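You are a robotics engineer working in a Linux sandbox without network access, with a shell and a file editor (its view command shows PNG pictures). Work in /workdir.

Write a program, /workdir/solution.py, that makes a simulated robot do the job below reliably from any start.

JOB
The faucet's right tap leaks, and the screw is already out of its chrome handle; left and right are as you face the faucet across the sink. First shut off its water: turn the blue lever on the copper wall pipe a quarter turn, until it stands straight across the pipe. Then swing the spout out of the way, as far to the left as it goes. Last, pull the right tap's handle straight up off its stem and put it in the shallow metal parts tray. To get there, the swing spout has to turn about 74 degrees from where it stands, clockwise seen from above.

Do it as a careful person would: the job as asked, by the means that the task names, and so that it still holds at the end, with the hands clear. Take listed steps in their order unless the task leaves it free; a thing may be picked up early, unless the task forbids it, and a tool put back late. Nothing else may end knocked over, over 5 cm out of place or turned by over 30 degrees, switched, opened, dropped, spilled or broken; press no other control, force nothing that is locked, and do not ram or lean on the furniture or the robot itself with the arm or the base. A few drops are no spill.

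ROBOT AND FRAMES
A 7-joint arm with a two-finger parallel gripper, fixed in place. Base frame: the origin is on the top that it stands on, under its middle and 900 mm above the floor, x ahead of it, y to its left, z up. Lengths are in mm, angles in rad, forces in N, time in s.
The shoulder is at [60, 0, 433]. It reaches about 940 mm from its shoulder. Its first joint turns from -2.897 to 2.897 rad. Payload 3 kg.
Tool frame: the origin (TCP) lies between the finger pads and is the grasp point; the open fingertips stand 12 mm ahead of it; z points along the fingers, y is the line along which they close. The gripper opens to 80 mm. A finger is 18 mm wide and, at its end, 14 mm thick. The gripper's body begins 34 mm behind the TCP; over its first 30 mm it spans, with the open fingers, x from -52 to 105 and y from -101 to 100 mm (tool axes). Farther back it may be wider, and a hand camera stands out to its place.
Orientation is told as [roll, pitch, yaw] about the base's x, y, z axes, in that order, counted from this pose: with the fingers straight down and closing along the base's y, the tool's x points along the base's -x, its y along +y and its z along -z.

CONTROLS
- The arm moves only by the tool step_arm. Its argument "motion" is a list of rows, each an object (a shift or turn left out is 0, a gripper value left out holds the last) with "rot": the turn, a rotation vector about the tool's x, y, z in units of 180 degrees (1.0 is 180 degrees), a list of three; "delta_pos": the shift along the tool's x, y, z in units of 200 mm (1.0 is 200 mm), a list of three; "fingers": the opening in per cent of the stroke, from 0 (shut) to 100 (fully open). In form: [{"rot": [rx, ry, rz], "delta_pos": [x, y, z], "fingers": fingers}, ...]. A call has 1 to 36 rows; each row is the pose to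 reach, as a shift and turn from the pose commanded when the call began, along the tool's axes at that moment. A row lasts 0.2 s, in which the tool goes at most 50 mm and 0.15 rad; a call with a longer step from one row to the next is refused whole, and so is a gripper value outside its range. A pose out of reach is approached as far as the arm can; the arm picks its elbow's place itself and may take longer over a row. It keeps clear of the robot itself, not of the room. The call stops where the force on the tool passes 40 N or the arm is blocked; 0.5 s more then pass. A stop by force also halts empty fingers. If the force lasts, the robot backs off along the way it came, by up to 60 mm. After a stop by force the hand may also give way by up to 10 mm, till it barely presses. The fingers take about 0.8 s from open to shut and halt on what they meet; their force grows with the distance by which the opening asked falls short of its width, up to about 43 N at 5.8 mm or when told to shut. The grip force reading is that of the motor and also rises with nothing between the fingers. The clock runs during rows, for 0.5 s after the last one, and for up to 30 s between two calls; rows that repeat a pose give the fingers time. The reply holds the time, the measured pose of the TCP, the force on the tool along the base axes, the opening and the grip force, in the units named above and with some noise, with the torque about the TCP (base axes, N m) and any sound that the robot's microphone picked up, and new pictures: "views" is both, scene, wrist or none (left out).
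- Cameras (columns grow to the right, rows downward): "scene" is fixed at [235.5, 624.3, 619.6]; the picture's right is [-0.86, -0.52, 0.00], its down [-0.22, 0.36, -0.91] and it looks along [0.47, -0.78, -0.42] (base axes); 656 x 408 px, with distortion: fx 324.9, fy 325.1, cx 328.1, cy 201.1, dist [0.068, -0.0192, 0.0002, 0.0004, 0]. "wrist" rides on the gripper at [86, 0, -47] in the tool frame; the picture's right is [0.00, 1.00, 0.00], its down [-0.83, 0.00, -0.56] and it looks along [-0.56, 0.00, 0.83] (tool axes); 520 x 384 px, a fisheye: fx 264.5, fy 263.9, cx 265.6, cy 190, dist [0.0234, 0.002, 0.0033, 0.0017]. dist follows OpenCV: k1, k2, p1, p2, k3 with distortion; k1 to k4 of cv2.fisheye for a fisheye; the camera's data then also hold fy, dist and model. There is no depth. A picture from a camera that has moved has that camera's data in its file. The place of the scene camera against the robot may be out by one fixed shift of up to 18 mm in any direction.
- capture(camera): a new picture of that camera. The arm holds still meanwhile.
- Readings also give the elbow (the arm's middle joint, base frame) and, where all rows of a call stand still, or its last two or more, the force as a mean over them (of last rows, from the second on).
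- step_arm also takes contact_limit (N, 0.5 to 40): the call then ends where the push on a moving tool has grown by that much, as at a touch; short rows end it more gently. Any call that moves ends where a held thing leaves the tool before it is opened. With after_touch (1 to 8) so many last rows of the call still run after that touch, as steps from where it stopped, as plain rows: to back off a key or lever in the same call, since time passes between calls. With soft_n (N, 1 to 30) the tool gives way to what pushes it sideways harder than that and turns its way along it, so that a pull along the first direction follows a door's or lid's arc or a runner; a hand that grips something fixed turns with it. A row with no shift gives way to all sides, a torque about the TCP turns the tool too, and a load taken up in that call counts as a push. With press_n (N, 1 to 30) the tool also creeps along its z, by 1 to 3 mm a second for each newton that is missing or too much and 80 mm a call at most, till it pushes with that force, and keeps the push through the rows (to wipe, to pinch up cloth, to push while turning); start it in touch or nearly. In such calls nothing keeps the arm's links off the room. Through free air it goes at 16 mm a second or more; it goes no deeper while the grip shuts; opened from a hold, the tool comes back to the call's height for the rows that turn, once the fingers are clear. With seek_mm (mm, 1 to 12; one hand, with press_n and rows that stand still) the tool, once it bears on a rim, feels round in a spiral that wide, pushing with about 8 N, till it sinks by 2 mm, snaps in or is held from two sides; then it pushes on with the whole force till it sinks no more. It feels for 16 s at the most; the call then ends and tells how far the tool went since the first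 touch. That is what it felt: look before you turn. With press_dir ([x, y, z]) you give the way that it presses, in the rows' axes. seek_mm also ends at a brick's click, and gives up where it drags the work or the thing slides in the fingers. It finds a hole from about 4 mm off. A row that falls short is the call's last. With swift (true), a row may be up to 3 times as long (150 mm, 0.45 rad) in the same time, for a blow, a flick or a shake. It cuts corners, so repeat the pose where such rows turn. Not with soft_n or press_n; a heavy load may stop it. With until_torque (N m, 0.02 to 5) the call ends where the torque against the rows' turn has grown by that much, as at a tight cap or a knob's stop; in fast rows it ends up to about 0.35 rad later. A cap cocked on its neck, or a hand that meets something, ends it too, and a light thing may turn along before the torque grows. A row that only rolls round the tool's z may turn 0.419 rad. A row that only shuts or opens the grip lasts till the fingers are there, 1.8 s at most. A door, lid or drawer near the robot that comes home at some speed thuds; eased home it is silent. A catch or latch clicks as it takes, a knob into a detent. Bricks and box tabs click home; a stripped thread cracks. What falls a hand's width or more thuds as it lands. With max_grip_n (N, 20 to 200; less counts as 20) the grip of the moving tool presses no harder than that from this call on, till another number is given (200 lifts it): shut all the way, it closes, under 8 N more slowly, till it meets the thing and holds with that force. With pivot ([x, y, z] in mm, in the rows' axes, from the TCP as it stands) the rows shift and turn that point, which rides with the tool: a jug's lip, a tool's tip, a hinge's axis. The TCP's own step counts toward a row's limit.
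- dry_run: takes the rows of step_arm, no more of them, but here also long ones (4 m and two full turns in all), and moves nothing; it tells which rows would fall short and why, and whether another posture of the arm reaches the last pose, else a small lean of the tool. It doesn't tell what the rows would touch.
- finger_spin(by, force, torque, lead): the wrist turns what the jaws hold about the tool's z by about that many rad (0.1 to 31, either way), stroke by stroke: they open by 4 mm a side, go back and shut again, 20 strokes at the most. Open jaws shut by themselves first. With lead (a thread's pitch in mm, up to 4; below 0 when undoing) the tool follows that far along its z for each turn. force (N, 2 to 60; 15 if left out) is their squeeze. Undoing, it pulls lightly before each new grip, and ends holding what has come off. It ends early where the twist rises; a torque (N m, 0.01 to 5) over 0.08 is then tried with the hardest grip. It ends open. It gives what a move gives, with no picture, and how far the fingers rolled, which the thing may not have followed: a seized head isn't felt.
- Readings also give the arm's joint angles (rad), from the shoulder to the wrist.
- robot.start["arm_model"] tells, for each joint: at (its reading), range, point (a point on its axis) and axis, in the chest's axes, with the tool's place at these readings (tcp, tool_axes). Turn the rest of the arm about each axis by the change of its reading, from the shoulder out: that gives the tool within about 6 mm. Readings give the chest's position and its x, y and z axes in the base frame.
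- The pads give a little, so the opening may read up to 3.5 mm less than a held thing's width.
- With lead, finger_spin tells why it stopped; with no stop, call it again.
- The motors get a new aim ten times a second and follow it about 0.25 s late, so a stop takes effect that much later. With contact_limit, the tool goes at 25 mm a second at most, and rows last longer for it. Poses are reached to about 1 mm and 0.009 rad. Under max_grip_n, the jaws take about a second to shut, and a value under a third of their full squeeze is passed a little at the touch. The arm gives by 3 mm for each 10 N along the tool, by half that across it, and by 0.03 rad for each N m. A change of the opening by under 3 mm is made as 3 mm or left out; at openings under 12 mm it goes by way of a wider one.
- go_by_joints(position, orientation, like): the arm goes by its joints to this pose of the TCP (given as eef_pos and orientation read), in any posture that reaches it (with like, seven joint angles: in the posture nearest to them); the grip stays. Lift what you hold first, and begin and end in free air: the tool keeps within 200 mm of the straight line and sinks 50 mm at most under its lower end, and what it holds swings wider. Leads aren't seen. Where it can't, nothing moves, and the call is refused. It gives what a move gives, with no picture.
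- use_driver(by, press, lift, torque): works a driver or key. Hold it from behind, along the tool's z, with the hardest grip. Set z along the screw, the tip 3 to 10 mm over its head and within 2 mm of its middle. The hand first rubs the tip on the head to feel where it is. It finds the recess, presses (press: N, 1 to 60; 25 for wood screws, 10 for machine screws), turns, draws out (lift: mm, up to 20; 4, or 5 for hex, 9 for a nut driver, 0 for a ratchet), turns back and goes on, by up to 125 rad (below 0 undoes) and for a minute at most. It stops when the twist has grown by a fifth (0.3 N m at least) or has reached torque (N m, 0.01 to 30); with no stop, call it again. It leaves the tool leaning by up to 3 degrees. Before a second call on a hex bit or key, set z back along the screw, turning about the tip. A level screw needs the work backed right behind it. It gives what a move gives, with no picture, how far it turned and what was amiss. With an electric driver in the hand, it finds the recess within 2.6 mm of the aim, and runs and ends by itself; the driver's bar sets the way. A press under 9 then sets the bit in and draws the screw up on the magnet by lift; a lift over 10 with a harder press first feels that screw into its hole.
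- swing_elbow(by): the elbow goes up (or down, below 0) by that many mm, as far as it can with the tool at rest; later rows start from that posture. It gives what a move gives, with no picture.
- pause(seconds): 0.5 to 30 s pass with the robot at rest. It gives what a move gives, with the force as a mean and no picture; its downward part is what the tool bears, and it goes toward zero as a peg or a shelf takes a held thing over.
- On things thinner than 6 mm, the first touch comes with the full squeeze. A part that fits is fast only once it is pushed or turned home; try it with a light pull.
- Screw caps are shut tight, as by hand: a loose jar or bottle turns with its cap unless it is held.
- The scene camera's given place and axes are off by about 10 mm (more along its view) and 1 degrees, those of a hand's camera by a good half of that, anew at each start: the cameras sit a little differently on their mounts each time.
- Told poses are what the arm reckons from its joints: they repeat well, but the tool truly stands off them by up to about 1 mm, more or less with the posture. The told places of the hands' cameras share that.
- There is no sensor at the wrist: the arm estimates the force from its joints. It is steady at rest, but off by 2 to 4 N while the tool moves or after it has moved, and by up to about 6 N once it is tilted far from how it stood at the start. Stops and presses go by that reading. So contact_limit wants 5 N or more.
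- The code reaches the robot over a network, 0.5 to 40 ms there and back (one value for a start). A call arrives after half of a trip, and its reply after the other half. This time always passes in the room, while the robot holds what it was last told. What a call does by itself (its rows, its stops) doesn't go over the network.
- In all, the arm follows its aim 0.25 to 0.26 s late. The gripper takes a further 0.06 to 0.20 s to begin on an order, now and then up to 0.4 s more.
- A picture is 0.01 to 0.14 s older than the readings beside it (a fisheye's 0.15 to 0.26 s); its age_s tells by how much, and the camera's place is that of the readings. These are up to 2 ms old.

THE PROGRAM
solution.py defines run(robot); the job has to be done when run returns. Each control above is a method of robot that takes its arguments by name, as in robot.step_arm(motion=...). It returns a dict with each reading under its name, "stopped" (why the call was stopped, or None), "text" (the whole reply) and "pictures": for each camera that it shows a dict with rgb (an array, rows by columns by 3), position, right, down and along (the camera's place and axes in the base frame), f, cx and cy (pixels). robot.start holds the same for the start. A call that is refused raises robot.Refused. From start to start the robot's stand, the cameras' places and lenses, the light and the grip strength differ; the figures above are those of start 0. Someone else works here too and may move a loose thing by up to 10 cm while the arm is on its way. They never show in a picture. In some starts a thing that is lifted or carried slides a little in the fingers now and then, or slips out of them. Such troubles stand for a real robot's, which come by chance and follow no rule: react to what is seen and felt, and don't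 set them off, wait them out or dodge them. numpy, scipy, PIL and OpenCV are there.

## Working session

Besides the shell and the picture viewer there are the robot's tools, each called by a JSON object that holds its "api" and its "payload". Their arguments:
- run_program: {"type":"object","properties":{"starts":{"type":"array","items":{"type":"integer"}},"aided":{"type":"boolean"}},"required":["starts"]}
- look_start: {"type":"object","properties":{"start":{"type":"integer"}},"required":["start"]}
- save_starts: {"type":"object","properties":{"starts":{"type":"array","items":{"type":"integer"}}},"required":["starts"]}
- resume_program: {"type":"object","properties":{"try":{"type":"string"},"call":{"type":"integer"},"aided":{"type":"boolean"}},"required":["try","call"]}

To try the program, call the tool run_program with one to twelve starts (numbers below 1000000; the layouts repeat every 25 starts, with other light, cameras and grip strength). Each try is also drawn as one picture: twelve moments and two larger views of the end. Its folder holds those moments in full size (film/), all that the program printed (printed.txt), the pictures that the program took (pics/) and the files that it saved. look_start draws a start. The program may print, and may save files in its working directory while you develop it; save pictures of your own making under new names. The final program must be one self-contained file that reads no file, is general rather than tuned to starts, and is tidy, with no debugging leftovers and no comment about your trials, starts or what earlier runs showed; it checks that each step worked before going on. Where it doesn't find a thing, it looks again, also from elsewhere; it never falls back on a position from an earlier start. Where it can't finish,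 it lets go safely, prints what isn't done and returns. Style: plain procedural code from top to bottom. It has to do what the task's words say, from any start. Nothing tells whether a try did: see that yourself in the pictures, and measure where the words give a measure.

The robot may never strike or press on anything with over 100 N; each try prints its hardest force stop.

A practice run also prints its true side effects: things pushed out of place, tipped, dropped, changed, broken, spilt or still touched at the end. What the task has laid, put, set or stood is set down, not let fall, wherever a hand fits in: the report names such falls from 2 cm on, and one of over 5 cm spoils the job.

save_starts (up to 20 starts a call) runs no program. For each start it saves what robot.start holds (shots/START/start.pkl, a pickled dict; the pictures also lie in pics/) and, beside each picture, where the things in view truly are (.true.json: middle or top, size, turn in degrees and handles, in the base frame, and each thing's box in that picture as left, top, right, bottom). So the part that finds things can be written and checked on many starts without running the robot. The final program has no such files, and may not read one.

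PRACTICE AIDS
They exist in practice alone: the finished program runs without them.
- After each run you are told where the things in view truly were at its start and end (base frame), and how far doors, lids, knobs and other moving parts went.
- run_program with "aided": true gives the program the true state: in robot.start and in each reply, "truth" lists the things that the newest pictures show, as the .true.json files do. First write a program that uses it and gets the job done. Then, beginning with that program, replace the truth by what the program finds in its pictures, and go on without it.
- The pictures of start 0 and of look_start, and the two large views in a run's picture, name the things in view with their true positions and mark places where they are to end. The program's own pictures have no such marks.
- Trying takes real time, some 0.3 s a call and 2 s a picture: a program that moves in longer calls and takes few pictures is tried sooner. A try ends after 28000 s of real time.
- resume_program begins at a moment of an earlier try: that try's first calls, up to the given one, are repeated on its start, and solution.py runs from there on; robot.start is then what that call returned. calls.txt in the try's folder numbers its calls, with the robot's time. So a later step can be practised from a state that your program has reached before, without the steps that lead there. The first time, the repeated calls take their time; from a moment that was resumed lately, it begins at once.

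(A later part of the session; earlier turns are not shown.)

View /workdir/dev/a.png

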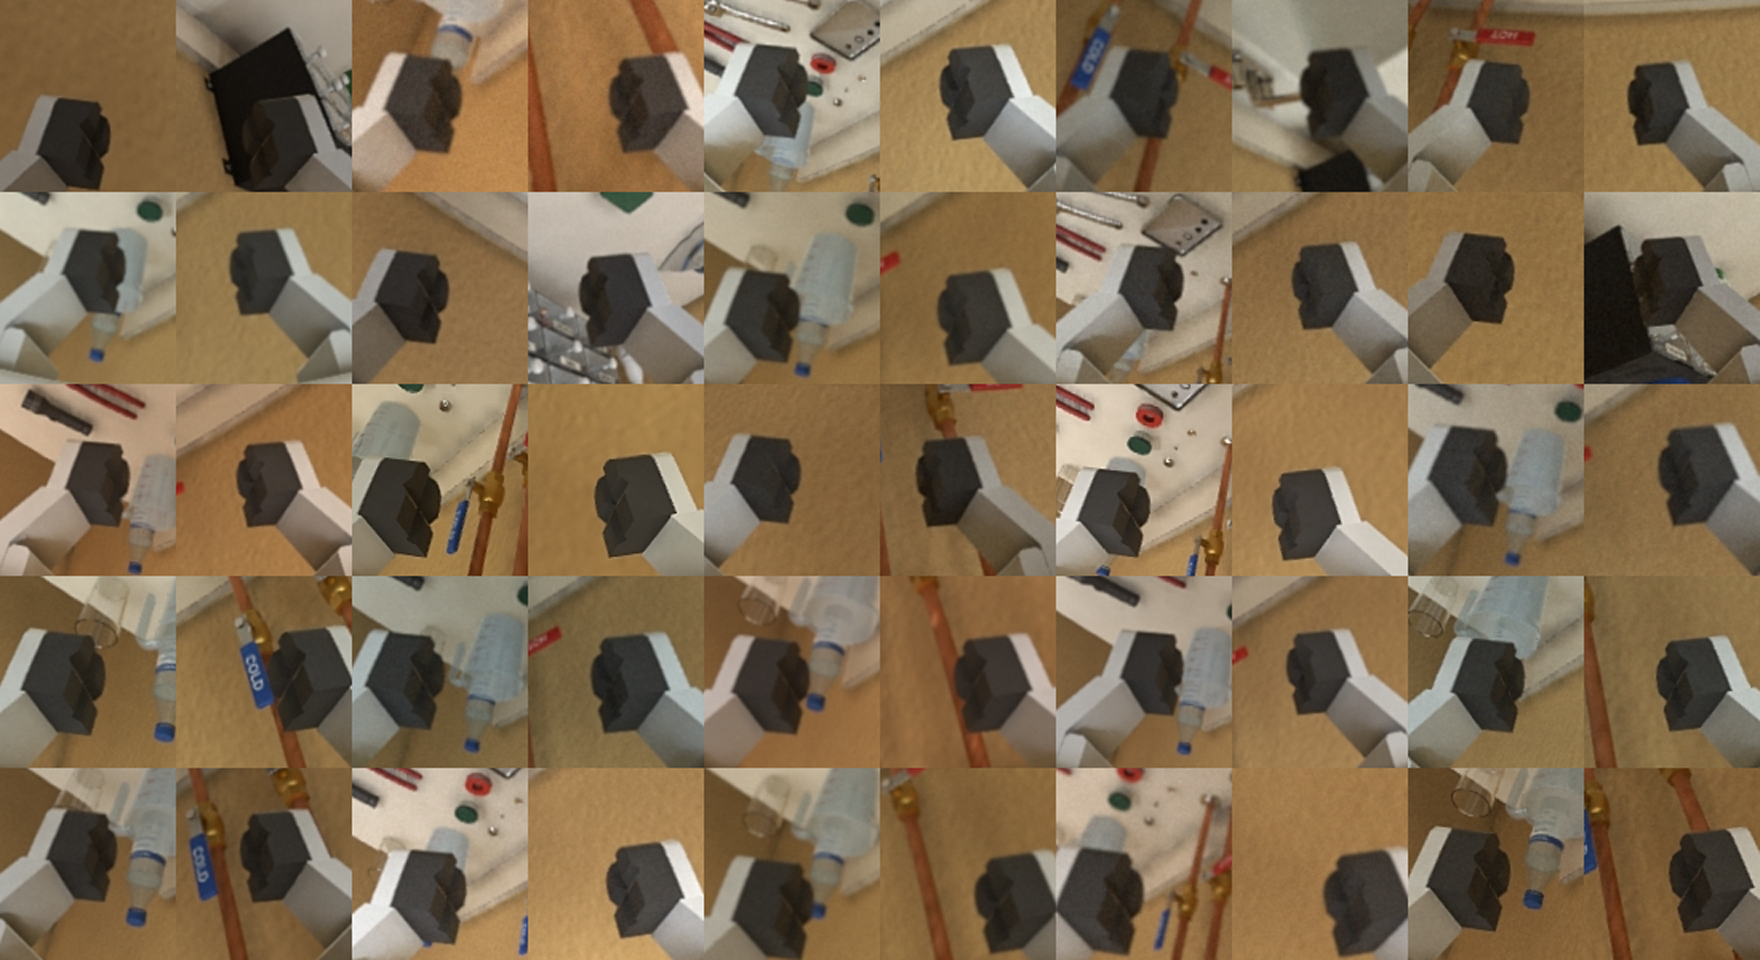

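{"api": "run_program", "payload": {"starts": [0,1,2,3,11,12,16], "aided": true}}

```text
start 0: the program ran to its end; ended at 82 s after 71 calls; force stops 0; side effects: none; picture: runs/006_start0/film.png
truly, at the start (base frame, mm): cold shut-off valve middle [286.0, -597.0, 285.0], turned to 90.0 degrees (shut 0.0, open 90.0); swing spout middle [613.0, -145.0, 121.0], turned to 17.0 degrees (shut -60.0, open 60.0); hot shut-off valve middle [395.0, -488.0, 230.0], turned to -0.0 degrees (shut 0.0, open 90.0)
truly, at the end (base frame, mm): cold shut-off valve middle [247.0, -636.0, 230.0], turned to -0.0 degrees (shut 0.0, open 90.0); swing spout middle [689.0, -112.0, 121.0], turned to -60.0 degrees (shut -60.0, open 60.0); parts tray middle [244.0, -421.0, 7.0], turned -135.0 degrees; new washer middle [279.0, -428.0, 6.0], turned -135.0 degrees; small o-ring middle [253.0, -450.0, 5.0], turned -135.0 degrees; new washer middle [297.0, -403.0, 6.0], turned -135.0 degrees; worn washer middle [226.0, -474.0, 6.0], turned -135.0 degrees; thread tape spool middle [159.0, -534.0, 8.0], turned -135.0 degrees; hot shut-off valve middle [395.0, -488.0, 230.0], turned to -0.0 degrees (shut 0.0, open 90.0); cold index cap middle [233.0, -587.0, 2.0], turned -135.0 degrees; combination wrench middle [92.0, -332.0, 5.0], turned 167.0 degrees; flat screwdriver middle [170.0, -205.0, 13.0], turned 159.0 degrees; lid middle [117.0, -612.0, 24.0], turned -135.0 degrees; grease tub middle [117.0, -612.0, 13.0], turned -135.0 degrees; adjustable spanner middle [14.0, -396.0, 8.0], turned 159.0 degrees; long flat-nose pliers middle [-75.0, -469.0, 8.0], turned 145.0 degrees
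truly, parts that move: cold shut-off valve turns from 0 (shut) to 90 (open) degrees: 90 at the start, -0 to 90 on the way, -0 at the end; swing spout turns from -60 (shut) to 60 (open) degrees: 17 at the start, -60 to 17 on the way, -60 at the end; hot shut-off valve turns from 0 (shut) to 90 (open) degrees: -0 at the start, -0 to -0 on the way, -0 at the end; spout outlet turns from 0 (shut) to 0 (open) degrees: 0 at the start, 0 to 0 on the way, 0 at the end; aerators drawer slides from 0 (shut) to 115 (open) mm: 0 at the start, 0 to 0 on the way, 0 at the end; nuts drawer slides from 0 (shut) to 115 (open) mm: 0 at the start, 0 to 0 on the way, 0 at the end; caps drawer slides from 0 (shut) to 115 (open) mm: 0 at the start, 0 to 0 on the way, 0 at the end
.8 -5.3  1. ] t=69.8 p=[675.6, -75.5, 142.0] o=[0.0, -0.136, -0.784] F=[-3.8, -0.9, 2.0] T=[0.22, 0.11, -0.05] w=0.0 gf=31.3 q=[-0.237, 0.648, 0.108, 1.99, -0.363, 0.421, 0.955] el=[310.9, -50.9, 635.0] stop=stopped in row 11: the force on the tool changed by as much as was asked; the commanded pose now lies on the row's line, as far along as the tool got
t: 69.8
eef_pos: [675.6, -75.5, 142.0]
orientation: [0.0, -0.136, -0.784]
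force: [-3.8, -0.9, 2.0]
ft_torque: [0.22, 0.11, -0.05]
width: 0.0
gripper_force: 31.3
joint angles: [-0.237, 0.648, 0.108, 1.99, -0.363, 0.421, 0.955]
elbow: [310.9, -50.9, 635.0]
joints allow a turn about the tool's z of: [1.92, -5.061]
chest position: [-0.0, -0.1, 432.9]
chest axes: [[1.0, 0.0, 0.0], [0.0, 1.0, 0.0], [0.0, 0.0, 1.0]]
stopped in row 11: the force on the tool changed by as much as was asked; the commanded pose now lies on the row's line, as far along as the tool got
{'name': 'swing spout', 'centre': [689.0, -112.0, 121.0], 'handles': [[694.0, -93.0, 134.0]], 'moves': 'turns', 'axis': [0.0, 0.0, 1.0], 'pivot': [672.0, -177.0, 61.0], 'now': -60.0, 'shut_open': [-60.0, 60.0]}
soff 8 miss [-0.6  0.3 -0.5] t=71.9 p=[657.5, -75.5, 230.5] o=[0.009, -0.138, -0.783] F=[0.4, -1.8, 0.2] T=[0.27, 0.04, -0.07] w=0.0 gf=31.5 q=[-0.283, 0.414, 0.162, 2.107, -0.284, 0.527, 0.885] el=[257.0, -44.1, 689.9] stop=None
f6 3 miss [ 0.2  0.1 -0.3] t=74.6 p=[586.9, -134.7, 230.3] o=[0.003, -0.009, -0.789] F=[1.4, -0.5, 0.2] T=[0.09, 0.13, -0.24] w=79.9 gf=0.0 q=[-0.461, 0.307, 0.206, 2.251, -0.115, 0.583, 0.62] el=[222.0, -62.0, 710.1] stop=None
f7 11 miss [-0.7  0.7  0.4] t=77.4 p=[559.6, -234.3, 219.6] o=[0.007, -0.258, 0.527] F=[0.3, -2.4, -0.8] T=[0.33, -0.04, -0.01] w=79.9 gf=0.0 q=[-1.122, 0.4, 0.632, 2.311, -0.003, 0.382, -1.068] el=[184.0, -144.9, 698.0] stop=None
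f8 2 miss [-0.1  0.8 -0.7] t=78.4 p=[576.6, -223.8, 150.7] o=[-0.002, -0.435, 0.611] F=[1.2, -3.0, -0.3] T=[0.28, 0.27, 0.18] w=79.9 gf=0.0 q=[-1.204, 0.681, 0.695, 2.272, -0.002, 0.173, -1.269] el=[198.2, -212.9, 639.1] stop=None
t1 9 miss [ 1.1 -1.7  0.4] t=80.7 p=[282.0, -380.4, 199.6] o=[0.0, -0.18, 0.613] F=[1.3, -0.5, 0.0] T=[0.12, 0.25, -0.18] w=79.9 gf=0.1 q=[-1.969, 0.26, 0.841, 2.58, -0.038, 0.419, -1.721] el=[64.8, -148.0, 723.8] stop=None
t2 3 miss [-0.3 -0.2  0. ] t=82.0 p=[248.0, -417.2, 130.0] o=[0.0, -0.346, 0.609] F=[1.6, -1.7, -0.1] T=[0.3, 0.26, -0.09] w=79.9 gf=0.1 q=[-2.014, 0.572, 0.7, 2.44, -0.108, 0.389, -1.878] el=[11.9, -225.1, 664.0] stop=None

start 1: the program ran to its end; ended at 82 s after 71 calls; force stops 0; side effects: none; picture: runs/006_start1/film.png
truly, at the start (base frame, mm): cold shut-off valve middle [562.0, 392.0, 285.0], turned to 90.0 degrees (shut 0.0, open 90.0); swing spout middle [110.0, 719.0, 121.0], turned to 17.0 degrees (shut -60.0, open 60.0); hot shut-off valve middle [452.0, 502.0, 230.0], turned to -0.0 degrees (shut 0.0, open 90.0)
truly, at the end (base frame, mm): cold shut-off valve middle [600.0, 354.0, 231.0], turned to 1.2 degrees (shut 0.0, open 90.0); swing spout middle [77.0, 795.0, 121.0], turned to -60.0 degrees (shut -60.0, open 60.0); parts tray middle [385.0, 350.0, 7.0], turned -45.0 degrees; new washer middle [392.0, 386.0, 6.0], turned -45.0 degrees; small o-ring middle [415.0, 359.0, 5.0], turned -45.0 degrees; new washer middle [368.0, 403.0, 6.0], turned -45.0 degrees; worn washer middle [438.0, 333.0, 6.0], turned -45.0 degrees; thread tape spool middle [498.0, 265.0, 8.0], turned -45.0 degrees; cold index cap middle [551.0, 340.0, 2.0], turned -45.0 degrees; combination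 wrench middle [297.0, 198.0, 5.0], turned -103.0 degrees; flat screwdriver middle [169.0, 276.0, 13.0], turned -111.0 degrees; adjustable spanner middle [361.0, 120.0, 8.0], turned -111.0 degrees; aerator middle [658.0, 262.0, 5.0], turned -45.0 degrees; measuring jug middle [707.0, 128.0, 73.0], turned -75.0 degrees; cold tap handle middle [180.0, 739.0, 52.0], turned -45.0 degrees
truly, parts that move: cold shut-off valve turns from 0 (shut) to 90 (open) degrees: 90 at the start, 1.2 to 90 on the way, 1.2 at the end; swing spout turns from -60 (shut) to 60 (open) degrees: 17 at the start, -60 to 17 on the way, -60 at the end; hot shut-off valve turns from 0 (shut) to 90 (open) degrees: -0 at the start, -0 to -0 on the way, -0 at the end; aerators drawer slides from 0 (shut) to 115 (open) mm: 0 at the start, 0 to 0 on the way, 0 at the end; nuts drawer slides from 0 (shut) to 115 (open) mm: 0 at the start, 0 to 0 on the way, 0 at the end; caps drawer slides from 0 (shut) to 115 (open) mm: 0 at the start, 0 to 0 on the way, 0 at the end; spout outlet turns from 0 (shut) to 0 (open) degrees: 0 at the start, 0 to 0 on the way, 0 at the end
op=None
send 13 miss [ 4.8 13.3  0.8] t=69.3 p=[40.0, 782.1, 142.2] o=[-0.007, -0.135, 0.794] F=[0.1, -3.7, -0.1] T=[0.17, 0.12, -0.09] w=0.0 gf=28.0 q=[1.534, 1.107, 0.126, 1.103, -0.281, 0.866, 0.969] el=[60.9, 319.0, 501.0] stop=stopped in row 11: the force on the tool changed by as much as was asked; the commanded pose now lies on the row's line, as far along as the tool got
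t: 69.3
eef_pos: [40.0, 782.1, 142.2]
orientation: [-0.007, -0.135, 0.794]
force: [0.1, -3.7, -0.1]
ft_torque: [0.17, 0.12, -0.09]
width: 0.0
gripper_force: 28.0
joint angles: [1.534, 1.107, 0.126, 1.103, -0.281, 0.866, 0.969]
elbow: [60.9, 319.0, 501.0]
joints allow a turn about the tool's z of: [1.222, -4.887]
chest position: [0.0, -0.2, 433.0]
chest axes: [[1.0, 0.0, 0.0], [0.0, 1.0, 0.0], [0.0, 0.0, 1.0]]
stopped in row 11: the force on the tool changed by as much as was asked; the commanded pose now lies on the row's line, as far along as the tool got
{'name': 'swing spout', 'centre': [77.0, 795.0, 121.0], 'handles': [[57.0, 800.0, 134.0]], 'moves': 'turns', 'axis': [0.0, 0.0, 1.0], 'pivot': [141.0, 778.0, 61.0], 'now': -60.0, 'shut_open': [-60.0, 60.0]}
soff 8 miss [-1.9  0.2 -1.6] t=71.4 p=[41.1, 762.7, 231.6] o=[0.011, -0.147, 0.782] F=[-0.1, 0.8, -0.1] T=[0.03, -0.08, -0.17] w=0.0 gf=28.0 q=[1.51, 0.855, 0.143, 1.328, -0.272, 0.873, 0.983] el=[66.0, 291.9, 579.0] stop=None
f6 3 miss [ 1.2  0.2 -0.3] t=74.8 p=[97.4, 692.9, 230.3] o=[0.002, -0.002, 0.785] F=[0.6, -0.5, -0.3] T=[0.06, 0.01, -0.06] w=80.0 gf=0.1 q=[1.34, 0.689, 0.209, 1.609, -0.173, 0.859, 0.831] el=[102.8, 259.8, 626.1] stop=None
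f7 11 miss [ 0.3  0.1 -0.1] t=77.5 p=[197.3, 664.8, 220.1] o=[0.0, -0.256, 2.095] F=[1.8, 1.0, 1.1] T=[-0.03, 0.11, 0.04] w=80.0 gf=0.0 q=[0.813, 0.691, 0.565, 1.845, -0.309, 0.532, -0.602] el=[202.8, 216.0, 632.0] stop=None
f8 2 miss [-0.3  0.5 -0.7] t=78.6 p=[187.3, 682.0, 150.7] o=[0.004, -0.44, 2.178] F=[1.6, 0.4, 2.7] T=[0.15, 0.21, 0.24] w=80.0 gf=0.1 q=[0.752, 0.92, 0.621, 1.806, -0.325, 0.309, -0.773] el=[240.9, 234.0, 570.9] stop=None
t1 9 miss [0.8 0.4 0.6] t=81.0 p=[345.3, 388.7, 199.4] o=[-0.002, -0.176, 2.178] F=[0.7, 1.0, 1.6] T=[0.04, 0.14, 0.13] w=80.0 gf=0.1 q=[-0.01, 0.38, 0.841, 2.485, -0.293, 0.377, -1.117] el=[229.0, 59.9, 705.9] stop=None
t2 3 miss [-0.2 -0.4 -0.2] t=82.2 p=[381.6, 354.1, 130.2] o=[0.003, -0.345, 2.183] F=[-0.5, -1.2, 1.3] T=[0.16, 0.21, 0.16] w=80.0 gf=0.0 q=[-0.126, 0.653, 0.749, 2.443, -0.358, 0.239, -1.314] el=[305.0, 26.0, 647.0] stop=None

start 2: the program ran to its end; ended at 80 s after 71 calls; force stops 0; side effects: none; picture: runs/006_start2/film.png
truly, at the start (base frame, mm): cold shut-off valve middle [703.0, 251.0, 285.0], turned to 90.0 degrees (shut 0.0, open 90.0); swing spout middle [251.0, 578.0, 121.0], turned to 17.0 degrees (shut -60.0, open 60.0)
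truly, at the end (base frame, mm): cold shut-off valve middle [742.0, 212.0, 235.0], turned to 4.8 degrees (shut 0.0, open 90.0); swing spout middle [218.0, 654.0, 121.0], turned to -60.0 degrees (shut -60.0, open 60.0); parts tray middle [527.0, 209.0, 7.0], turned -45.0 degrees; new washer middle [534.0, 244.0, 6.0], turned -45.0 degrees; small o-ring middle [556.0, 217.0, 5.0], turned -45.0 degrees; new washer middle [509.0, 262.0, 6.0], turned -45.0 degrees; worn washer middle [580.0, 191.0, 6.0], turned -45.0 degrees; thread tape spool middle [640.0, 124.0, 8.0], turned -45.0 degrees; hot shut-off valve middle [594.0, 360.0, 230.0], turned to -0.0 degrees (shut 0.0, open 90.0); cold index cap middle [693.0, 198.0, 2.0], turned -45.0 degrees; combination wrench middle [438.0, 57.0, 5.0], turned -103.0 degrees; flat screwdriver middle [311.0, 134.0, 13.0], turned -111.0 degrees; adjustable spanner middle [502.0, -21.0, 8.0], turned -111.0 degrees; aerator middle [799.0, 121.0, 5.0], turned -45.0 degrees; long flat-nose pliers middle [575.0, -110.0, 8.0], turned -125.0 degrees; measuring jug middle [849.0, -14.0, 73.0], turned -75.0 degrees
truly, parts that move: cold shut-off valve turns from 0 (shut) to 90 (open) degrees: 90 at the start, 4.8 to 90 on the way, 4.8 at the end; swing spout turns from -60 (shut) to 60 (open) degrees: 17 at the start, -60 to 17 on the way, -60 at the end; hot shut-off valve turns from 0 (shut) to 90 (open) degrees: -0 at the start, -0 to -0 on the way, -0 at the end; spout outlet turns from 0 (shut) to 0 (open) degrees: 0 at the start, 0 to 0 on the way, 0 at the end; nuts drawer slides from 0 (shut) to 115 (open) mm: 0 at the start, 0 to 0 on the way, 0 at the end; caps drawer slides from 0 (shut) to 115 (open) mm: 0 at the start, 0 to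 0 on the way, 0 at the end
 miss [ 5.4 13.8  1.1] t=68.1 p=[181.4, 640.6, 141.9] o=[-0.004, -0.134, 0.789] F=[0.2, -2.5, 0.4] T=[-0.15, 0.31, 0.15] w=0.0 gf=31.3 q=[1.304, 0.712, 0.082, 1.866, -0.286, 0.471, 0.824] el=[123.9, 261.0, 619.0] stop=stopped in row 10: the force on the tool changed by as much as was asked; the commanded pose now lies on the row's line, as far along as the tool got
t: 68.1
eef_pos: [181.4, 640.6, 141.9]
orientation: [-0.004, -0.134, 0.789]
force: [0.2, -2.5, 0.4]
ft_torque: [-0.15, 0.31, 0.15]
width: 0.0
gripper_force: 31.3
joint angles: [1.304, 0.712, 0.082, 1.866, -0.286, 0.471, 0.824]
elbow: [123.9, 261.0, 619.0]
joints allow a turn about the tool's z of: [2.094, -4.887]
chest position: [-0.1, 0.1, 433.0]
chest axes: [[1.0, 0.0, 0.0], [0.0, 1.0, 0.0], [0.0, 0.0, 1.0]]
stopped in row 10: the force on the tool changed by as much as was asked; the commanded pose now lies on the row's line, as far along as the tool got
{'name': 'swing spout', 'centre': [218.0, 654.0, 121.0], 'handles': [[199.0, 659.0, 134.0]], 'moves': 'turns', 'axis': [0.0, 0.0, 1.0], 'pivot': [283.0, 637.0, 61.0], 'now': -60.0, 'shut_open': [-60.0, 60.0]}
soff 8 miss [-2.5  0.7 -1. ] t=70.2 p=[183.7, 621.2, 231.0] o=[0.012, -0.147, 0.78] F=[1.9, 1.1, 0.9] T=[-0.15, 0.21, -0.07] w=0.0 gf=31.6 q=[1.258, 0.48, 0.126, 1.995, -0.248, 0.553, 0.789] el=[117.1, 211.1, 675.9] stop=None
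f6 3 miss [ 1.3 -0.1 -0.7] t=72.9 p=[239.3, 552.2, 230.7] o=[-0.004, -0.002, 0.787] F=[-0.1, 1.7, -1.3] T=[-0.21, 0.14, 0.01] w=79.5 gf=0.1 q=[1.08, 0.393, 0.178, 2.107, -0.119, 0.651, 0.553] el=[140.1, 179.9, 694.0] stop=None
f7 11 miss [-0.4  0.3  0.2] t=75.6 p=[340.0, 523.6, 219.8] o=[0.002, -0.262, 2.093] F=[0.5, 1.8, -1.2] T=[-0.25, 0.09, 0.04] w=79.5 gf=0.0 q=[0.45, 0.494, 0.592, 2.155, -0.07, 0.452, -1.063] el=[228.9, 132.9, 679.1] stop=None
f8 2 miss [-1.  -0.7 -1.2] t=76.6 p=[330.0, 542.2, 151.2] o=[-0.005, -0.436, 2.185] F=[-0.1, 0.8, -0.5] T=[0.02, -0.16, 0.0] w=79.5 gf=0.0 q=[0.377, 0.747, 0.658, 2.108, -0.033, 0.279, -1.286] el=[285.9, 144.0, 620.1] stop=None
t1 9 miss [1.5 1.2 0.5] t=78.9 p=[486.6, 246.9, 199.5] o=[0.005, -0.176, 2.178] F=[-0.5, 2.8, -2.5] T=[-0.35, 0.18, -0.05] w=79.5 gf=0.0 q=[-0.237, 0.363, 0.691, 2.403, -0.115, 0.496, -1.653] el=[239.0, 11.0, 705.7] stop=None
t2 3 miss [-0.9  0.1  1. ] t=80.1 p=[524.3, 212.6, 129.0] o=[0.0, -0.351, 2.185] F=[1.7, 1.5, -0.9] T=[-0.19, 0.28, 0.18] w=79.5 gf=0.1 q=[-0.326, 0.644, 0.634, 2.258, -0.087, 0.476, -1.874] el=[306.1, -31.8, 646.0] stop=None

start 3: the program ran to its end; ended at 81 s after 71 calls; force stops 0; side effects: none; picture: runs/006_start3/film.png
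truly, at the start (base frame, mm): cold shut-off valve middle [286.0, -597.0, 285.0], turned to 90.0 degrees (shut 0.0, open 90.0); swing spout middle [613.0, -145.0, 121.0], turned to 17.0 degrees (shut -60.0, open 60.0); hot shut-off valve middle [395.0, -488.0, 230.0], turned to -0.0 degrees (shut 0.0, open 90.0)
truly, at the end (base frame, mm): swing spout middle [689.0, -112.0, 121.0], turned to -60.0 degrees (shut -60.0, open 60.0); parts tray middle [244.0, -421.0, 7.0], turned -135.0 degrees; new washer middle [279.0, -428.0, 6.0], turned -135.0 degrees; small o-ring middle [253.0, -450.0, 5.0], turned -135.0 degrees; new washer middle [297.0, -403.0, 6.0], turned -135.0 degrees; worn washer middle [226.0, -474.0, 6.0], turned -135.0 degrees; thread tape spool middle [159.0, -534.0, 8.0], turned -135.0 degrees; hot shut-off valve middle [395.0, -488.0, 230.0], turned to -0.0 degrees (shut 0.0, open 90.0); cold index cap middle [233.0, -587.0, 2.0], turned -135.0 degrees; combination wrench middle [92.0, -332.0, 5.0], turned 167.0 degrees; flat screwdriver middle [170.0, -205.0, 13.0], turned 159.0 degrees; lid middle [117.0, -612.0, 24.0], turned -135.0 degrees; grease tub middle [117.0, -612.0, 13.0], turned -135.0 degrees; adjustable spanner middle [14.0, -396.0, 8.0], turned 159.0 degrees; long flat-nose pliers middle [-75.0, -469.0, 8.0], turned 145.0 degrees; measuring jug middle [21.0, -742.0, 73.0], turned -165.0 degrees
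truly, parts that move: cold shut-off valve turns from 0 (shut) to 90 (open) degrees: 90 at the start, 3.9 to 90 on the way, 3.9 at the end; swing spout turns from -60 (shut) to 60 (open) degrees: 17 at the start, -60 to 17 on the way, -60 at the end; hot shut-off valve turns from 0 (shut) to 90 (open) degrees: -0 at the start, -0 to -0 on the way, -0 at the end; spout outlet turns from 0 (shut) to 0 (open) degrees: 0 at the start, 0 to 0 on the way, 0 at the end; aerators drawer slides from 0 (shut) to 115 (open) mm: 0 at the start, 0 to 0 on the way, 0 at the end; nuts drawer slides from 0 (shut) to 115 (open) mm: 0 at the start, 0 to 0 on the way, 0 at the end; caps drawer slides from 0 (shut) to 115 (open) mm: 0 at the start, 0 to 0 on the way, 0 at the end
4 -5.5  1.1] t=69.0 p=[676.0, -75.3, 141.9] o=[-0.003, -0.139, -0.782] F=[-2.3, 3.9, -0.1] T=[-0.3, -0.04, 0.1] w=0.0 gf=17.7 q=[-0.227, 0.648, 0.101, 1.988, -0.365, 0.421, 0.958] el=[311.0, -49.9, 634.9] stop=stopped in row 11: the force on the tool changed by as much as was asked; the commanded pose now lies on the row's line, as far along as the tool got
t: 69.0
eef_pos: [676.0, -75.3, 141.9]
orientation: [-0.003, -0.139, -0.782]
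force: [-2.3, 3.9, -0.1]
ft_torque: [-0.3, -0.04, 0.1]
width: 0.0
gripper_force: 17.7
joint angles: [-0.227, 0.648, 0.101, 1.988, -0.365, 0.421, 0.958]
elbow: [311.0, -49.9, 634.9]
joints allow a turn about the tool's z of: [1.92, -5.061]
chest position: [0.0, -0.1, 433.0]
chest axes: [[1.0, 0.0, 0.0], [0.0, 1.0, 0.0], [0.0, 0.0, 1.0]]
stopped in row 11: the force on the tool changed by as much as was asked; the commanded pose now lies on the row's line, as far along as the tool got
{'name': 'swing spout', 'centre': [689.0, -112.0, 121.0], 'handles': [[694.0, -93.0, 134.0]], 'moves': 'turns', 'axis': [0.0, 0.0, 1.0], 'pivot': [672.0, -177.0, 61.0], 'now': -60.0, 'shut_open': [-60.0, 60.0]}
soff 8 miss [ 0.2  1.5 -0.5] t=71.1 p=[656.7, -76.7, 230.5] o=[0.004, -0.142, -0.792] F=[0.4, 0.4, -0.6] T=[-0.08, -0.1, 0.05] w=0.0 gf=18.1 q=[-0.272, 0.412, 0.15, 2.108, -0.286, 0.527, 0.894] el=[257.0, -42.1, 689.9] stop=None
f6 3 miss [ 0.4 -0.3 -0.2] t=73.8 p=[586.7, -134.3, 230.2] o=[0.0, -0.005, -0.787] F=[1.0, 0.4, -0.8] T=[-0.14, 0.05, 0.11] w=80.0 gf=0.0 q=[-0.452, 0.307, 0.197, 2.25, -0.112, 0.588, 0.616] el=[222.9, -61.0, 710.1] stop=None
f7 11 miss [-0.1  0.2  0.1] t=76.5 p=[559.0, -233.8, 219.9] o=[0.0, -0.258, 0.529] F=[0.7, 0.1, 1.4] T=[-0.21, 0.21, 0.11] w=80.0 gf=0.0 q=[-1.11, 0.391, 0.62, 2.318, 0.005, 0.372, -1.073] el=[184.0, -141.9, 699.1] stop=None
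f8 2 miss [-0.6  0.3 -0.4] t=77.4 p=[577.1, -223.3, 150.4] o=[0.004, -0.442, 0.608] F=[1.0, 0.5, 2.4] T=[-0.11, 0.1, 0.15] w=80.0 gf=0.0 q=[-1.208, 0.684, 0.698, 2.271, 0.016, 0.178, -1.285] el=[197.8, -213.2, 638.1] stop=None
t1 9 miss [ 1.  -1.3 -1.3] t=79.8 p=[282.1, -380.8, 201.3] o=[-0.002, -0.176, 0.604] F=[1.5, 0.8, 0.4] T=[-0.19, 0.06, 0.13] w=80.0 gf=0.0 q=[-1.95, 0.246, 0.827, 2.583, -0.016, 0.419, -1.724] el=[68.0, -144.0, 725.9] stop=None
t2 3 miss [-0.1  0.1  0.4] t=80.9 p=[247.8, -417.5, 129.6] o=[0.005, -0.342, 0.614] F=[-0.7, 0.0, 1.3] T=[-0.19, -0.06, 0.2] w=80.0 gf=0.0 q=[-1.993, 0.565, 0.684, 2.436, -0.093, 0.396, -1.892] el=[16.1, -225.0, 665.0] stop=None

start 11: the program ran to its end; ended at 81 s after 71 calls; force stops 0; side effects: none; picture: runs/006_start11/film.png
truly, at the start (base frame, mm): cold shut-off valve middle [703.0, 251.0, 285.0], turned to 90.0 degrees (shut 0.0, open 90.0); swing spout middle [251.0, 578.0, 121.0], turned to 17.0 degrees (shut -60.0, open 60.0); hot shut-off valve middle [594.0, 360.0, 230.0], turned to -0.0 degrees (shut 0.0, open 90.0); spout outlet middle [212.0, 504.0, 137.0], turned to 0.0 degrees (shut 0.0, open 0.0)
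truly, at the end (base frame, mm): cold shut-off valve middle [742.0, 212.0, 230.0], turned to -0.0 degrees (shut 0.0, open 90.0); swing spout middle [218.0, 654.0, 121.0], turned to -60.0 degrees (shut -60.0, open 60.0); parts tray middle [527.0, 209.0, 7.0], turned -45.0 degrees; new washer middle [534.0, 244.0, 6.0], turned -45.0 degrees; small o-ring middle [556.0, 217.0, 5.0], turned -45.0 degrees; new washer middle [509.0, 262.0, 6.0], turned -45.0 degrees; worn washer middle [580.0, 191.0, 6.0], turned -45.0 degrees; thread tape spool middle [640.0, 124.0, 8.0], turned -45.0 degrees; hot shut-off valve middle [594.0, 360.0, 230.0], turned to -0.0 degrees (shut 0.0, open 90.0); cold index cap middle [693.0, 198.0, 2.0], turned -45.0 degrees; combination wrench middle [438.0, 57.0, 5.0], turned -103.0 degrees; flat screwdriver middle [311.0, 134.0, 13.0], turned -111.0 degrees; grease tub middle [718.0, 82.0, 13.0], turned -45.0 degrees; adjustable spanner middle [502.0, -21.0, 8.0], turned -111.0 degrees; long flat-nose pliers middle [575.0, -110.0, 8.0], turned -125.0 degrees; measuring jug middle [849.0, -14.0, 73.0], turned -75.0 degrees
truly, parts that move: cold shut-off valve turns from 0 (shut) to 90 (open) degrees: 90 at the start, -0 to 90 on the way, -0 at the end; swing spout turns from -60 (shut) to 60 (open) degrees: 17 at the start, -60 to 17 on the way, -60 at the end; hot shut-off valve turns from 0 (shut) to 90 (open) degrees: -0 at the start, -0 to -0 on the way, -0 at the end; spout outlet turns from 0 (shut) to 0 (open) degrees: 0 at the start, 0 to 0 on the way, 0 at the end; nuts drawer slides from 0 (shut) to 115 (open) mm: 0 at the start, 0 to 0 on the way, 0 at the end; caps drawer slides from 0 (shut) to 115 (open) mm: 0 at the start, 0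 to 0 on the way, 0 at the end
one
send 13 miss [ 4.  14.5  0.1] t=68.9 p=[182.8, 639.9, 142.9] o=[-0.009, -0.136, 0.792] F=[-1.8, -4.4, -1.0] T=[-0.14, 0.01, 0.29] w=0.0 gf=24.2 q=[1.309, 0.709, 0.075, 1.866, -0.284, 0.475, 0.82] el=[123.1, 261.2, 619.0] stop=stopped in row 11: the force on the tool changed by as much as was asked; the commanded pose now lies on the row's line, as far along as the tool got
t: 68.9
eef_pos: [182.8, 639.9, 142.9]
orientation: [-0.009, -0.136, 0.792]
force: [-1.8, -4.4, -1.0]
ft_torque: [-0.14, 0.01, 0.29]
width: 0.0
gripper_force: 24.2
joint angles: [1.309, 0.709, 0.075, 1.866, -0.284, 0.475, 0.82]
elbow: [123.1, 261.2, 619.0]
joints allow a turn about the tool's z of: [2.094, -4.887]
chest position: [0.1, -0.2, 433.1]
chest axes: [[1.0, 0.0, 0.0], [0.0, 1.0, 0.0], [0.0, 0.0, 1.0]]
stopped in row 11: the force on the tool changed by as much as was asked; the commanded pose now lies on the row's line, as far along as the tool got
{'name': 'swing spout', 'centre': [218.0, 654.0, 121.0], 'handles': [[199.0, 659.0, 134.0]], 'moves': 'turns', 'axis': [0.0, 0.0, 1.0], 'pivot': [283.0, 637.0, 61.0], 'now': -60.0, 'shut_open': [-60.0, 60.0]}
soff 8 miss [-1.   0.2 -1.4] t=71.0 p=[182.2, 621.7, 231.4] o=[0.01, -0.148, 0.777] F=[0.5, 0.0, -0.6] T=[-0.08, 0.09, 0.2] w=0.0 gf=24.7 q=[1.269, 0.48, 0.117, 1.995, -0.244, 0.555, 0.792] el=[115.8, 211.1, 675.9] stop=None
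f6 3 miss [-0.   0.2 -0.1] t=73.6 p=[240.6, 551.9, 230.1] o=[0.005, 0.0, 0.785] F=[-0.1, 0.2, 0.3] T=[-0.15, -0.03, 0.3] w=79.9 gf=0.0 q=[1.079, 0.393, 0.176, 2.11, -0.105, 0.644, 0.538] el=[140.1, 179.0, 694.1] stop=None
f7 11 miss [-0.3  0.2 -0.2] t=76.4 p=[339.9, 523.7, 220.2] o=[0.0, -0.256, 2.101] F=[0.6, 0.0, -1.6] T=[-0.16, 0.14, 0.4] w=79.9 gf=0.1 q=[0.457, 0.492, 0.583, 2.152, -0.07, 0.459, -1.07] el=[228.0, 133.9, 678.9] stop=None
f8 2 miss [ 0.1 -1.   0.1] t=77.3 p=[328.9, 542.5, 149.9] o=[-0.002, -0.438, 2.177] F=[0.1, 1.3, 0.0] T=[-0.22, 0.02, 0.49] w=79.9 gf=0.1 q=[0.37, 0.756, 0.665, 2.107, -0.056, 0.278, -1.262] el=[288.1, 143.1, 618.0] stop=None
t1 9 miss [ 0.4  1.3 -0.5] t=79.8 p=[487.7, 246.8, 200.5] o=[0.0, -0.174, 2.184] F=[0.0, 0.6, -0.1] T=[-0.27, 0.19, 0.36] w=79.9 gf=0.1 q=[-0.229, 0.358, 0.681, 2.402, -0.11, 0.492, -1.66] el=[238.0, 12.1, 707.1] stop=None
t2 3 miss [ 0.6 -0.3  1. ] t=80.9 p=[522.8, 213.0, 129.0] o=[0.004, -0.353, 2.182] F=[0.3, 0.0, -0.5] T=[-0.24, 0.27, 0.32] w=79.9 gf=0.0 q=[-0.339, 0.649, 0.644, 2.262, -0.105, 0.48, -1.859] el=[306.0, -34.2, 645.2] stop=None

start 12: the program ran to its end; ended at 80 s after 71 calls; force stops 0; side effects: none; picture: runs/006_start12/film.png
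truly, at the start (base frame, mm): cold shut-off valve middle [674.0, -120.0, 285.0], turned to 90.0 degrees (shut 0.0, open 90.0); swing spout middle [586.0, 431.0, 121.0], turned to 17.0 degrees (shut -60.0, open 60.0); hot shut-off valve middle [674.0, 35.0, 230.0], turned to -0.0 degrees (shut 0.0, open 90.0)
truly, at the end (base frame, mm): cold shut-off valve middle [674.0, -175.0, 233.0], turned to 3.6 degrees (shut 0.0, open 90.0); swing spout middle [617.0, 508.0, 121.0], turned to -60.0 degrees (shut -60.0, open 60.0); parts tray middle [520.0, -25.0, 7.0], turned -90.0 degrees; new washer middle [550.0, -5.0, 6.0], turned -90.0 degrees; small o-ring middle [547.0, -40.0, 5.0], turned -90.0 degrees; new washer middle [545.0, 25.0, 6.0], turned -90.0 degrees; worn washer middle [545.0, -75.0, 6.0], turned -90.0 degrees; hot shut-off valve middle [674.0, 35.0, 230.0], turned to -0.0 degrees (shut 0.0, open 90.0); thread tape spool middle [540.0, -165.0, 8.0], turned -90.0 degrees; cold index cap middle [630.0, -150.0, 2.0], turned -90.0 degrees; combination wrench middle [350.0, -70.0, 5.0], turned -148.0 degrees; flat screwdriver middle [315.0, 75.0, 13.0], turned -156.0 degrees; lid middle [565.0, -250.0, 24.0], turned -90.0 degrees; grease tub middle [565.0, -250.0, 13.0], turned -90.0 degrees; adjustable spanner middle [340.0, -170.0, 8.0], turned -156.0 degrees; aerator middle [650.0, -280.0, 5.0], turned -90.0 degrees
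truly, parts that move: cold shut-off valve turns from 0 (shut) to 90 (open) degrees: 90 at the start, 3.6 to 90 on the way, 3.6 at the end; swing spout turns from -60 (shut) to 60 (open) degrees: 17 at the start, -60 to 17 on the way, -60 at the end; hot shut-off valve turns from 0 (shut) to 90 (open) degrees: -0 at the start, -0 to -0 on the way, -0 at the end; spout outlet turns from 0 (shut) to 0 (open) degrees: 0 at the start, 0 to 0 on the way, 0 at the end; aerators drawer slides from 0 (shut) to 115 (open) mm: 0 at the start, 0 to 0 on the way, 0 at the end; nuts drawer slides from 0 (shut) to 115 (open) mm: 0 at the start, 0 to 0 on the way, 0 at the end; caps drawer slides from 0 (shut) to 115 (open) mm: 0 at the start, 0 to 0 on the way, 0 at the end
top=None
send 13 miss [13.2  5.1  0.6] t=68.1 p=[581.0, 525.3, 142.4] o=[-0.003, -0.134, 0.005] F=[-2.3, -0.1, 2.5] T=[-0.03, 0.22, -0.13] w=0.0 gf=20.5 q=[0.74, 0.942, 0.079, 1.412, -0.246, 0.712, 0.96] el=[280.1, 210.1, 551.7] stop=stopped in row 11: the force on the tool changed by as much as was asked; the commanded pose now lies on the row's line, as far along as the tool got
t: 68.1
eef_pos: [581.0, 525.3, 142.4]
orientation: [-0.003, -0.134, 0.005]
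force: [-2.3, -0.1, 2.5]
ft_torque: [-0.03, 0.22, -0.13]
width: 0.0
gripper_force: 20.5
joint angles: [0.74, 0.942, 0.079, 1.412, -0.246, 0.712, 0.96]
elbow: [280.1, 210.1, 551.7]
joints allow a turn about the tool's z of: [1.571, -4.887]
chest position: [0.2, 0.0, 432.9]
chest axes: [[1.0, 0.0, 0.0], [0.0, 1.0, 0.0], [0.0, 0.0, 1.0]]
stopped in row 11: the force on the tool changed by as much as was asked; the commanded pose now lies on the row's line, as far along as the tool got
{'name': 'swing spout', 'centre': [617.0, 508.0, 121.0], 'handles': [[607.0, 525.0, 134.0]], 'moves': 'turns', 'axis': [0.0, 0.0, 1.0], 'pivot': [650.0, 450.0, 61.0], 'now': -60.0, 'shut_open': [-60.0, 60.0]}
soff 8 miss [-0.8  1.4  0.6] t=70.2 p=[568.2, 509.9, 229.4] o=[0.0, -0.147, -0.004] F=[1.6, 0.8, 1.2] T=[-0.13, 0.21, -0.08] w=0.0 gf=20.0 q=[0.731, 0.716, 0.086, 1.576, -0.234, 0.763, 0.96] el=[255.8, 185.0, 617.8] stop=None
f6 3 miss [ 0.5  0.1 -0.3] t=72.6 p=[559.5, 419.9, 230.3] o=[0.007, 0.0, -0.003] F=[0.0, 0.4, 0.8] T=[-0.14, 0.13, 0.06] w=80.0 gf=0.1 q=[0.559, 0.567, 0.152, 1.812, -0.11, 0.766, 0.77] el=[256.0, 137.2, 656.0] stop=None
f7 11 miss [-0.5 -0.7 -0.2] t=75.4 p=[610.5, 330.7, 220.2] o=[-0.004, -0.26, 1.312] F=[0.2, -0.6, 1.2] T=[0.01, 0.22, -0.1] w=80.0 gf=0.1 q=[0.0, 0.583, 0.524, 2.002, -0.185, 0.457, -0.728] el=[294.1, 40.9, 656.8] stop=None
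f8 2 miss [-0.4  0.6 -0.4] t=76.4 p=[615.4, 349.4, 150.4] o=[0.007, -0.436, 1.393] F=[1.1, 0.1, 0.5] T=[0.07, 0.27, 0.21] w=80.0 gf=0.1 q=[-0.087, 0.827, 0.604, 1.96, -0.183, 0.246, -0.916] el=[342.0, 22.9, 597.0] stop=None
t1 9 miss [1.1 0.3 0. ] t=78.9 p=[518.9, 29.7, 200.0] o=[-0.005, -0.173, 1.393] F=[0.0, 1.4, 0.8] T=[-0.23, -0.02, -0.05] w=80.0 gf=0.1 q=[-0.864, 0.304, 0.834, 2.557, -0.15, 0.356, -1.309] el=[202.0, -71.8, 718.2] stop=None
t2 3 miss [-0.7 -0.9 -0.2] t=80.0 p=[520.7, -19.1, 130.2] o=[0.0, -0.354, 1.405] F=[1.2, 0.6, 1.5] T=[-0.16, 0.2, 0.03] w=80.0 gf=0.0 q=[-0.99, 0.609, 0.747, 2.489, -0.206, 0.246, -1.531] el=[233.2, -162.0, 658.1] stop=None

start 16: the program ran to its end; ended at 84 s after 71 calls; force stops 0; side effects: none; picture: runs/006_start16/film.png
truly, at the start (base frame, mm): cold shut-off valve middle [562.0, 392.0, 285.0], turned to 90.0 degrees (shut 0.0, open 90.0); swing spout middle [110.0, 719.0, 121.0], turned to 17.0 degrees (shut -60.0, open 60.0)
truly, at the end (base frame, mm): cold shut-off valve middle [600.0, 354.0, 230.0], turned to -0.0 degrees (shut 0.0, open 90.0); swing spout middle [77.0, 795.0, 121.0], turned to -60.0 degrees (shut -60.0, open 60.0); parts tray middle [385.0, 350.0, 7.0], turned -45.0 degrees; new washer middle [392.0, 386.0, 6.0], turned -45.0 degrees; small o-ring middle [415.0, 359.0, 5.0], turned -45.0 degrees; new washer middle [368.0, 403.0, 6.0], turned -45.0 degrees; worn washer middle [438.0, 333.0, 6.0], turned -45.0 degrees; hot shut-off valve middle [452.0, 502.0, 230.0], turned to -0.0 degrees (shut 0.0, open 90.0); thread tape spool middle [498.0, 265.0, 8.0], turned -45.0 degrees; cold index cap middle [551.0, 340.0, 2.0], turned -45.0 degrees; combination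 wrench middle [297.0, 198.0, 5.0], turned -103.0 degrees; flat screwdriver middle [169.0, 276.0, 13.0], turned -111.0 degrees; lid middle [576.0, 223.0, 24.0], turned -45.0 degrees; grease tub middle [576.0, 223.0, 13.0], turned -45.0 degrees; adjustable spanner middle [361.0, 120.0, 8.0], turned -111.0 degrees; aerator middle [658.0, 262.0, 5.0], turned -45.0 degrees
truly, parts that move: cold shut-off valve turns from 0 (shut) to 90 (open) degrees: 90 at the start, -0 to 90 on the way, -0 at the end; swing spout turns from -60 (shut) to 60 (open) degrees: 17 at the start, -60 to 17 on the way, -60 at the end; hot shut-off valve turns from 0 (shut) to 90 (open) degrees: -0 at the start, -0 to -0 on the way, -0 at the end; aerators drawer slides from 0 (shut) to 115 (open) mm: 0 at the start, 0 to 0 on the way, 0 at the end; nuts drawer slides from 0 (shut) to 115 (open) mm: 0 at the start, 0 to 0 on the way, 0 at the end; caps drawer slides from 0 (shut) to 115 (open) mm: 0 at the start, 0 to 0 on the way, 0 at the end; spout outlet turns from 0 (shut) to 0 (open) degrees: 0 at the start, 0 to 0 on the way, 0 at the end
13 miss [ 4.7 13.1  0.3] t=70.1 p=[40.1, 782.3, 142.7] o=[-0.004, -0.131, 0.791] F=[1.4, -5.6, 2.2] T=[0.14, 0.37, 0.07] w=0.0 gf=28.6 q=[1.532, 1.107, 0.126, 1.101, -0.274, 0.866, 0.963] el=[62.1, 319.0, 502.1] stop=stopped in row 11: the force on the tool changed by as much as was asked; the commanded pose now lies on the row's line, as far along as the tool got
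t: 70.1
eef_pos: [40.1, 782.3, 142.7]
orientation: [-0.004, -0.131, 0.791]
force: [1.4, -5.6, 2.2]
ft_torque: [0.14, 0.37, 0.07]
width: 0.0
gripper_force: 28.6
joint angles: [1.532, 1.107, 0.126, 1.101, -0.274, 0.866, 0.963]
elbow: [62.1, 319.0, 502.1]
joints allow a turn about the tool's z of: [1.222, -4.887]
chest position: [-0.2, -0.1, 433.0]
chest axes: [[1.0, 0.0, 0.0], [0.0, 1.0, 0.0001], [0.0, -0.0001, 1.0]]
stopped in row 11: the force on the tool changed by as much as was asked; the commanded pose now lies on the row's line, as far along as the tool got
{'name': 'swing spout', 'centre': [77.0, 795.0, 121.0], 'handles': [[57.0, 800.0, 134.0]], 'moves': 'turns', 'axis': [0.0, 0.0, 1.0], 'pivot': [141.0, 778.0, 61.0], 'now': -60.0, 'shut_open': [-60.0, 60.0]}
soff 8 miss [-0.3 -0.8  0. ] t=72.2 p=[39.5, 763.7, 230.0] o=[0.004, -0.139, 0.784] F=[-0.3, 1.0, -1.6] T=[0.06, -0.09, -0.18] w=0.0 gf=28.6 q=[1.515, 0.866, 0.14, 1.309, -0.267, 0.89, 0.977] el=[65.0, 294.0, 575.2] stop=None
f6 3 miss [ 0.7 -0.6 -0.5] t=75.6 p=[97.9, 693.7, 230.5] o=[-0.004, -0.005, 0.787] F=[-0.4, 1.0, -0.4] T=[0.03, -0.14, -0.25] w=79.5 gf=0.1 q=[1.347, 0.691, 0.201, 1.604, -0.176, 0.862, 0.833] el=[102.1, 261.1, 625.1] stop=None
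f7 11 miss [-0.1  0.3  0.4] t=78.4 p=[197.7, 664.6, 219.6] o=[0.002, -0.262, 2.096] F=[-0.2, 0.5, 1.0] T=[0.22, 0.03, -0.02] w=79.5 gf=0.0 q=[0.808, 0.693, 0.567, 1.848, -0.304, 0.527, -0.611] el=[203.9, 215.2, 632.1] stop=None
f8 2 miss [-0.5  0.1 -0.1] t=80.1 p=[187.5, 682.4, 150.1] o=[0.005, -0.437, 2.178] F=[0.0, 1.3, -0.2] T=[-0.2, 0.05, -0.24] w=79.5 gf=0.1 q=[0.756, 0.92, 0.618, 1.803, -0.323, 0.314, -0.773] el=[240.2, 234.9, 571.0] stop=None
t1 9 miss [0.7 1.4 1.2] t=82.5 p=[345.4, 387.7, 198.8] o=[-0.003, -0.176, 2.18] F=[-0.5, 1.3, -0.7] T=[-0.24, 0.2, -0.05] w=79.5 gf=0.1 q=[-0.012, 0.38, 0.84, 2.489, -0.297, 0.372, -1.117] el=[229.1, 59.2, 706.0] stop=None
t2 3 miss [ 0.1 -1.  -1.5] t=84.4 p=[381.3, 354.7, 131.5] o=[-0.002, -0.346, 2.185] F=[0.4, 0.6, -0.2] T=[-0.01, 0.3, -0.27] w=79.5 gf=0.1 q=[-0.126, 0.651, 0.75, 2.447, -0.36, 0.234, -1.314] el=[305.0, 26.3, 648.0] stop=None
```

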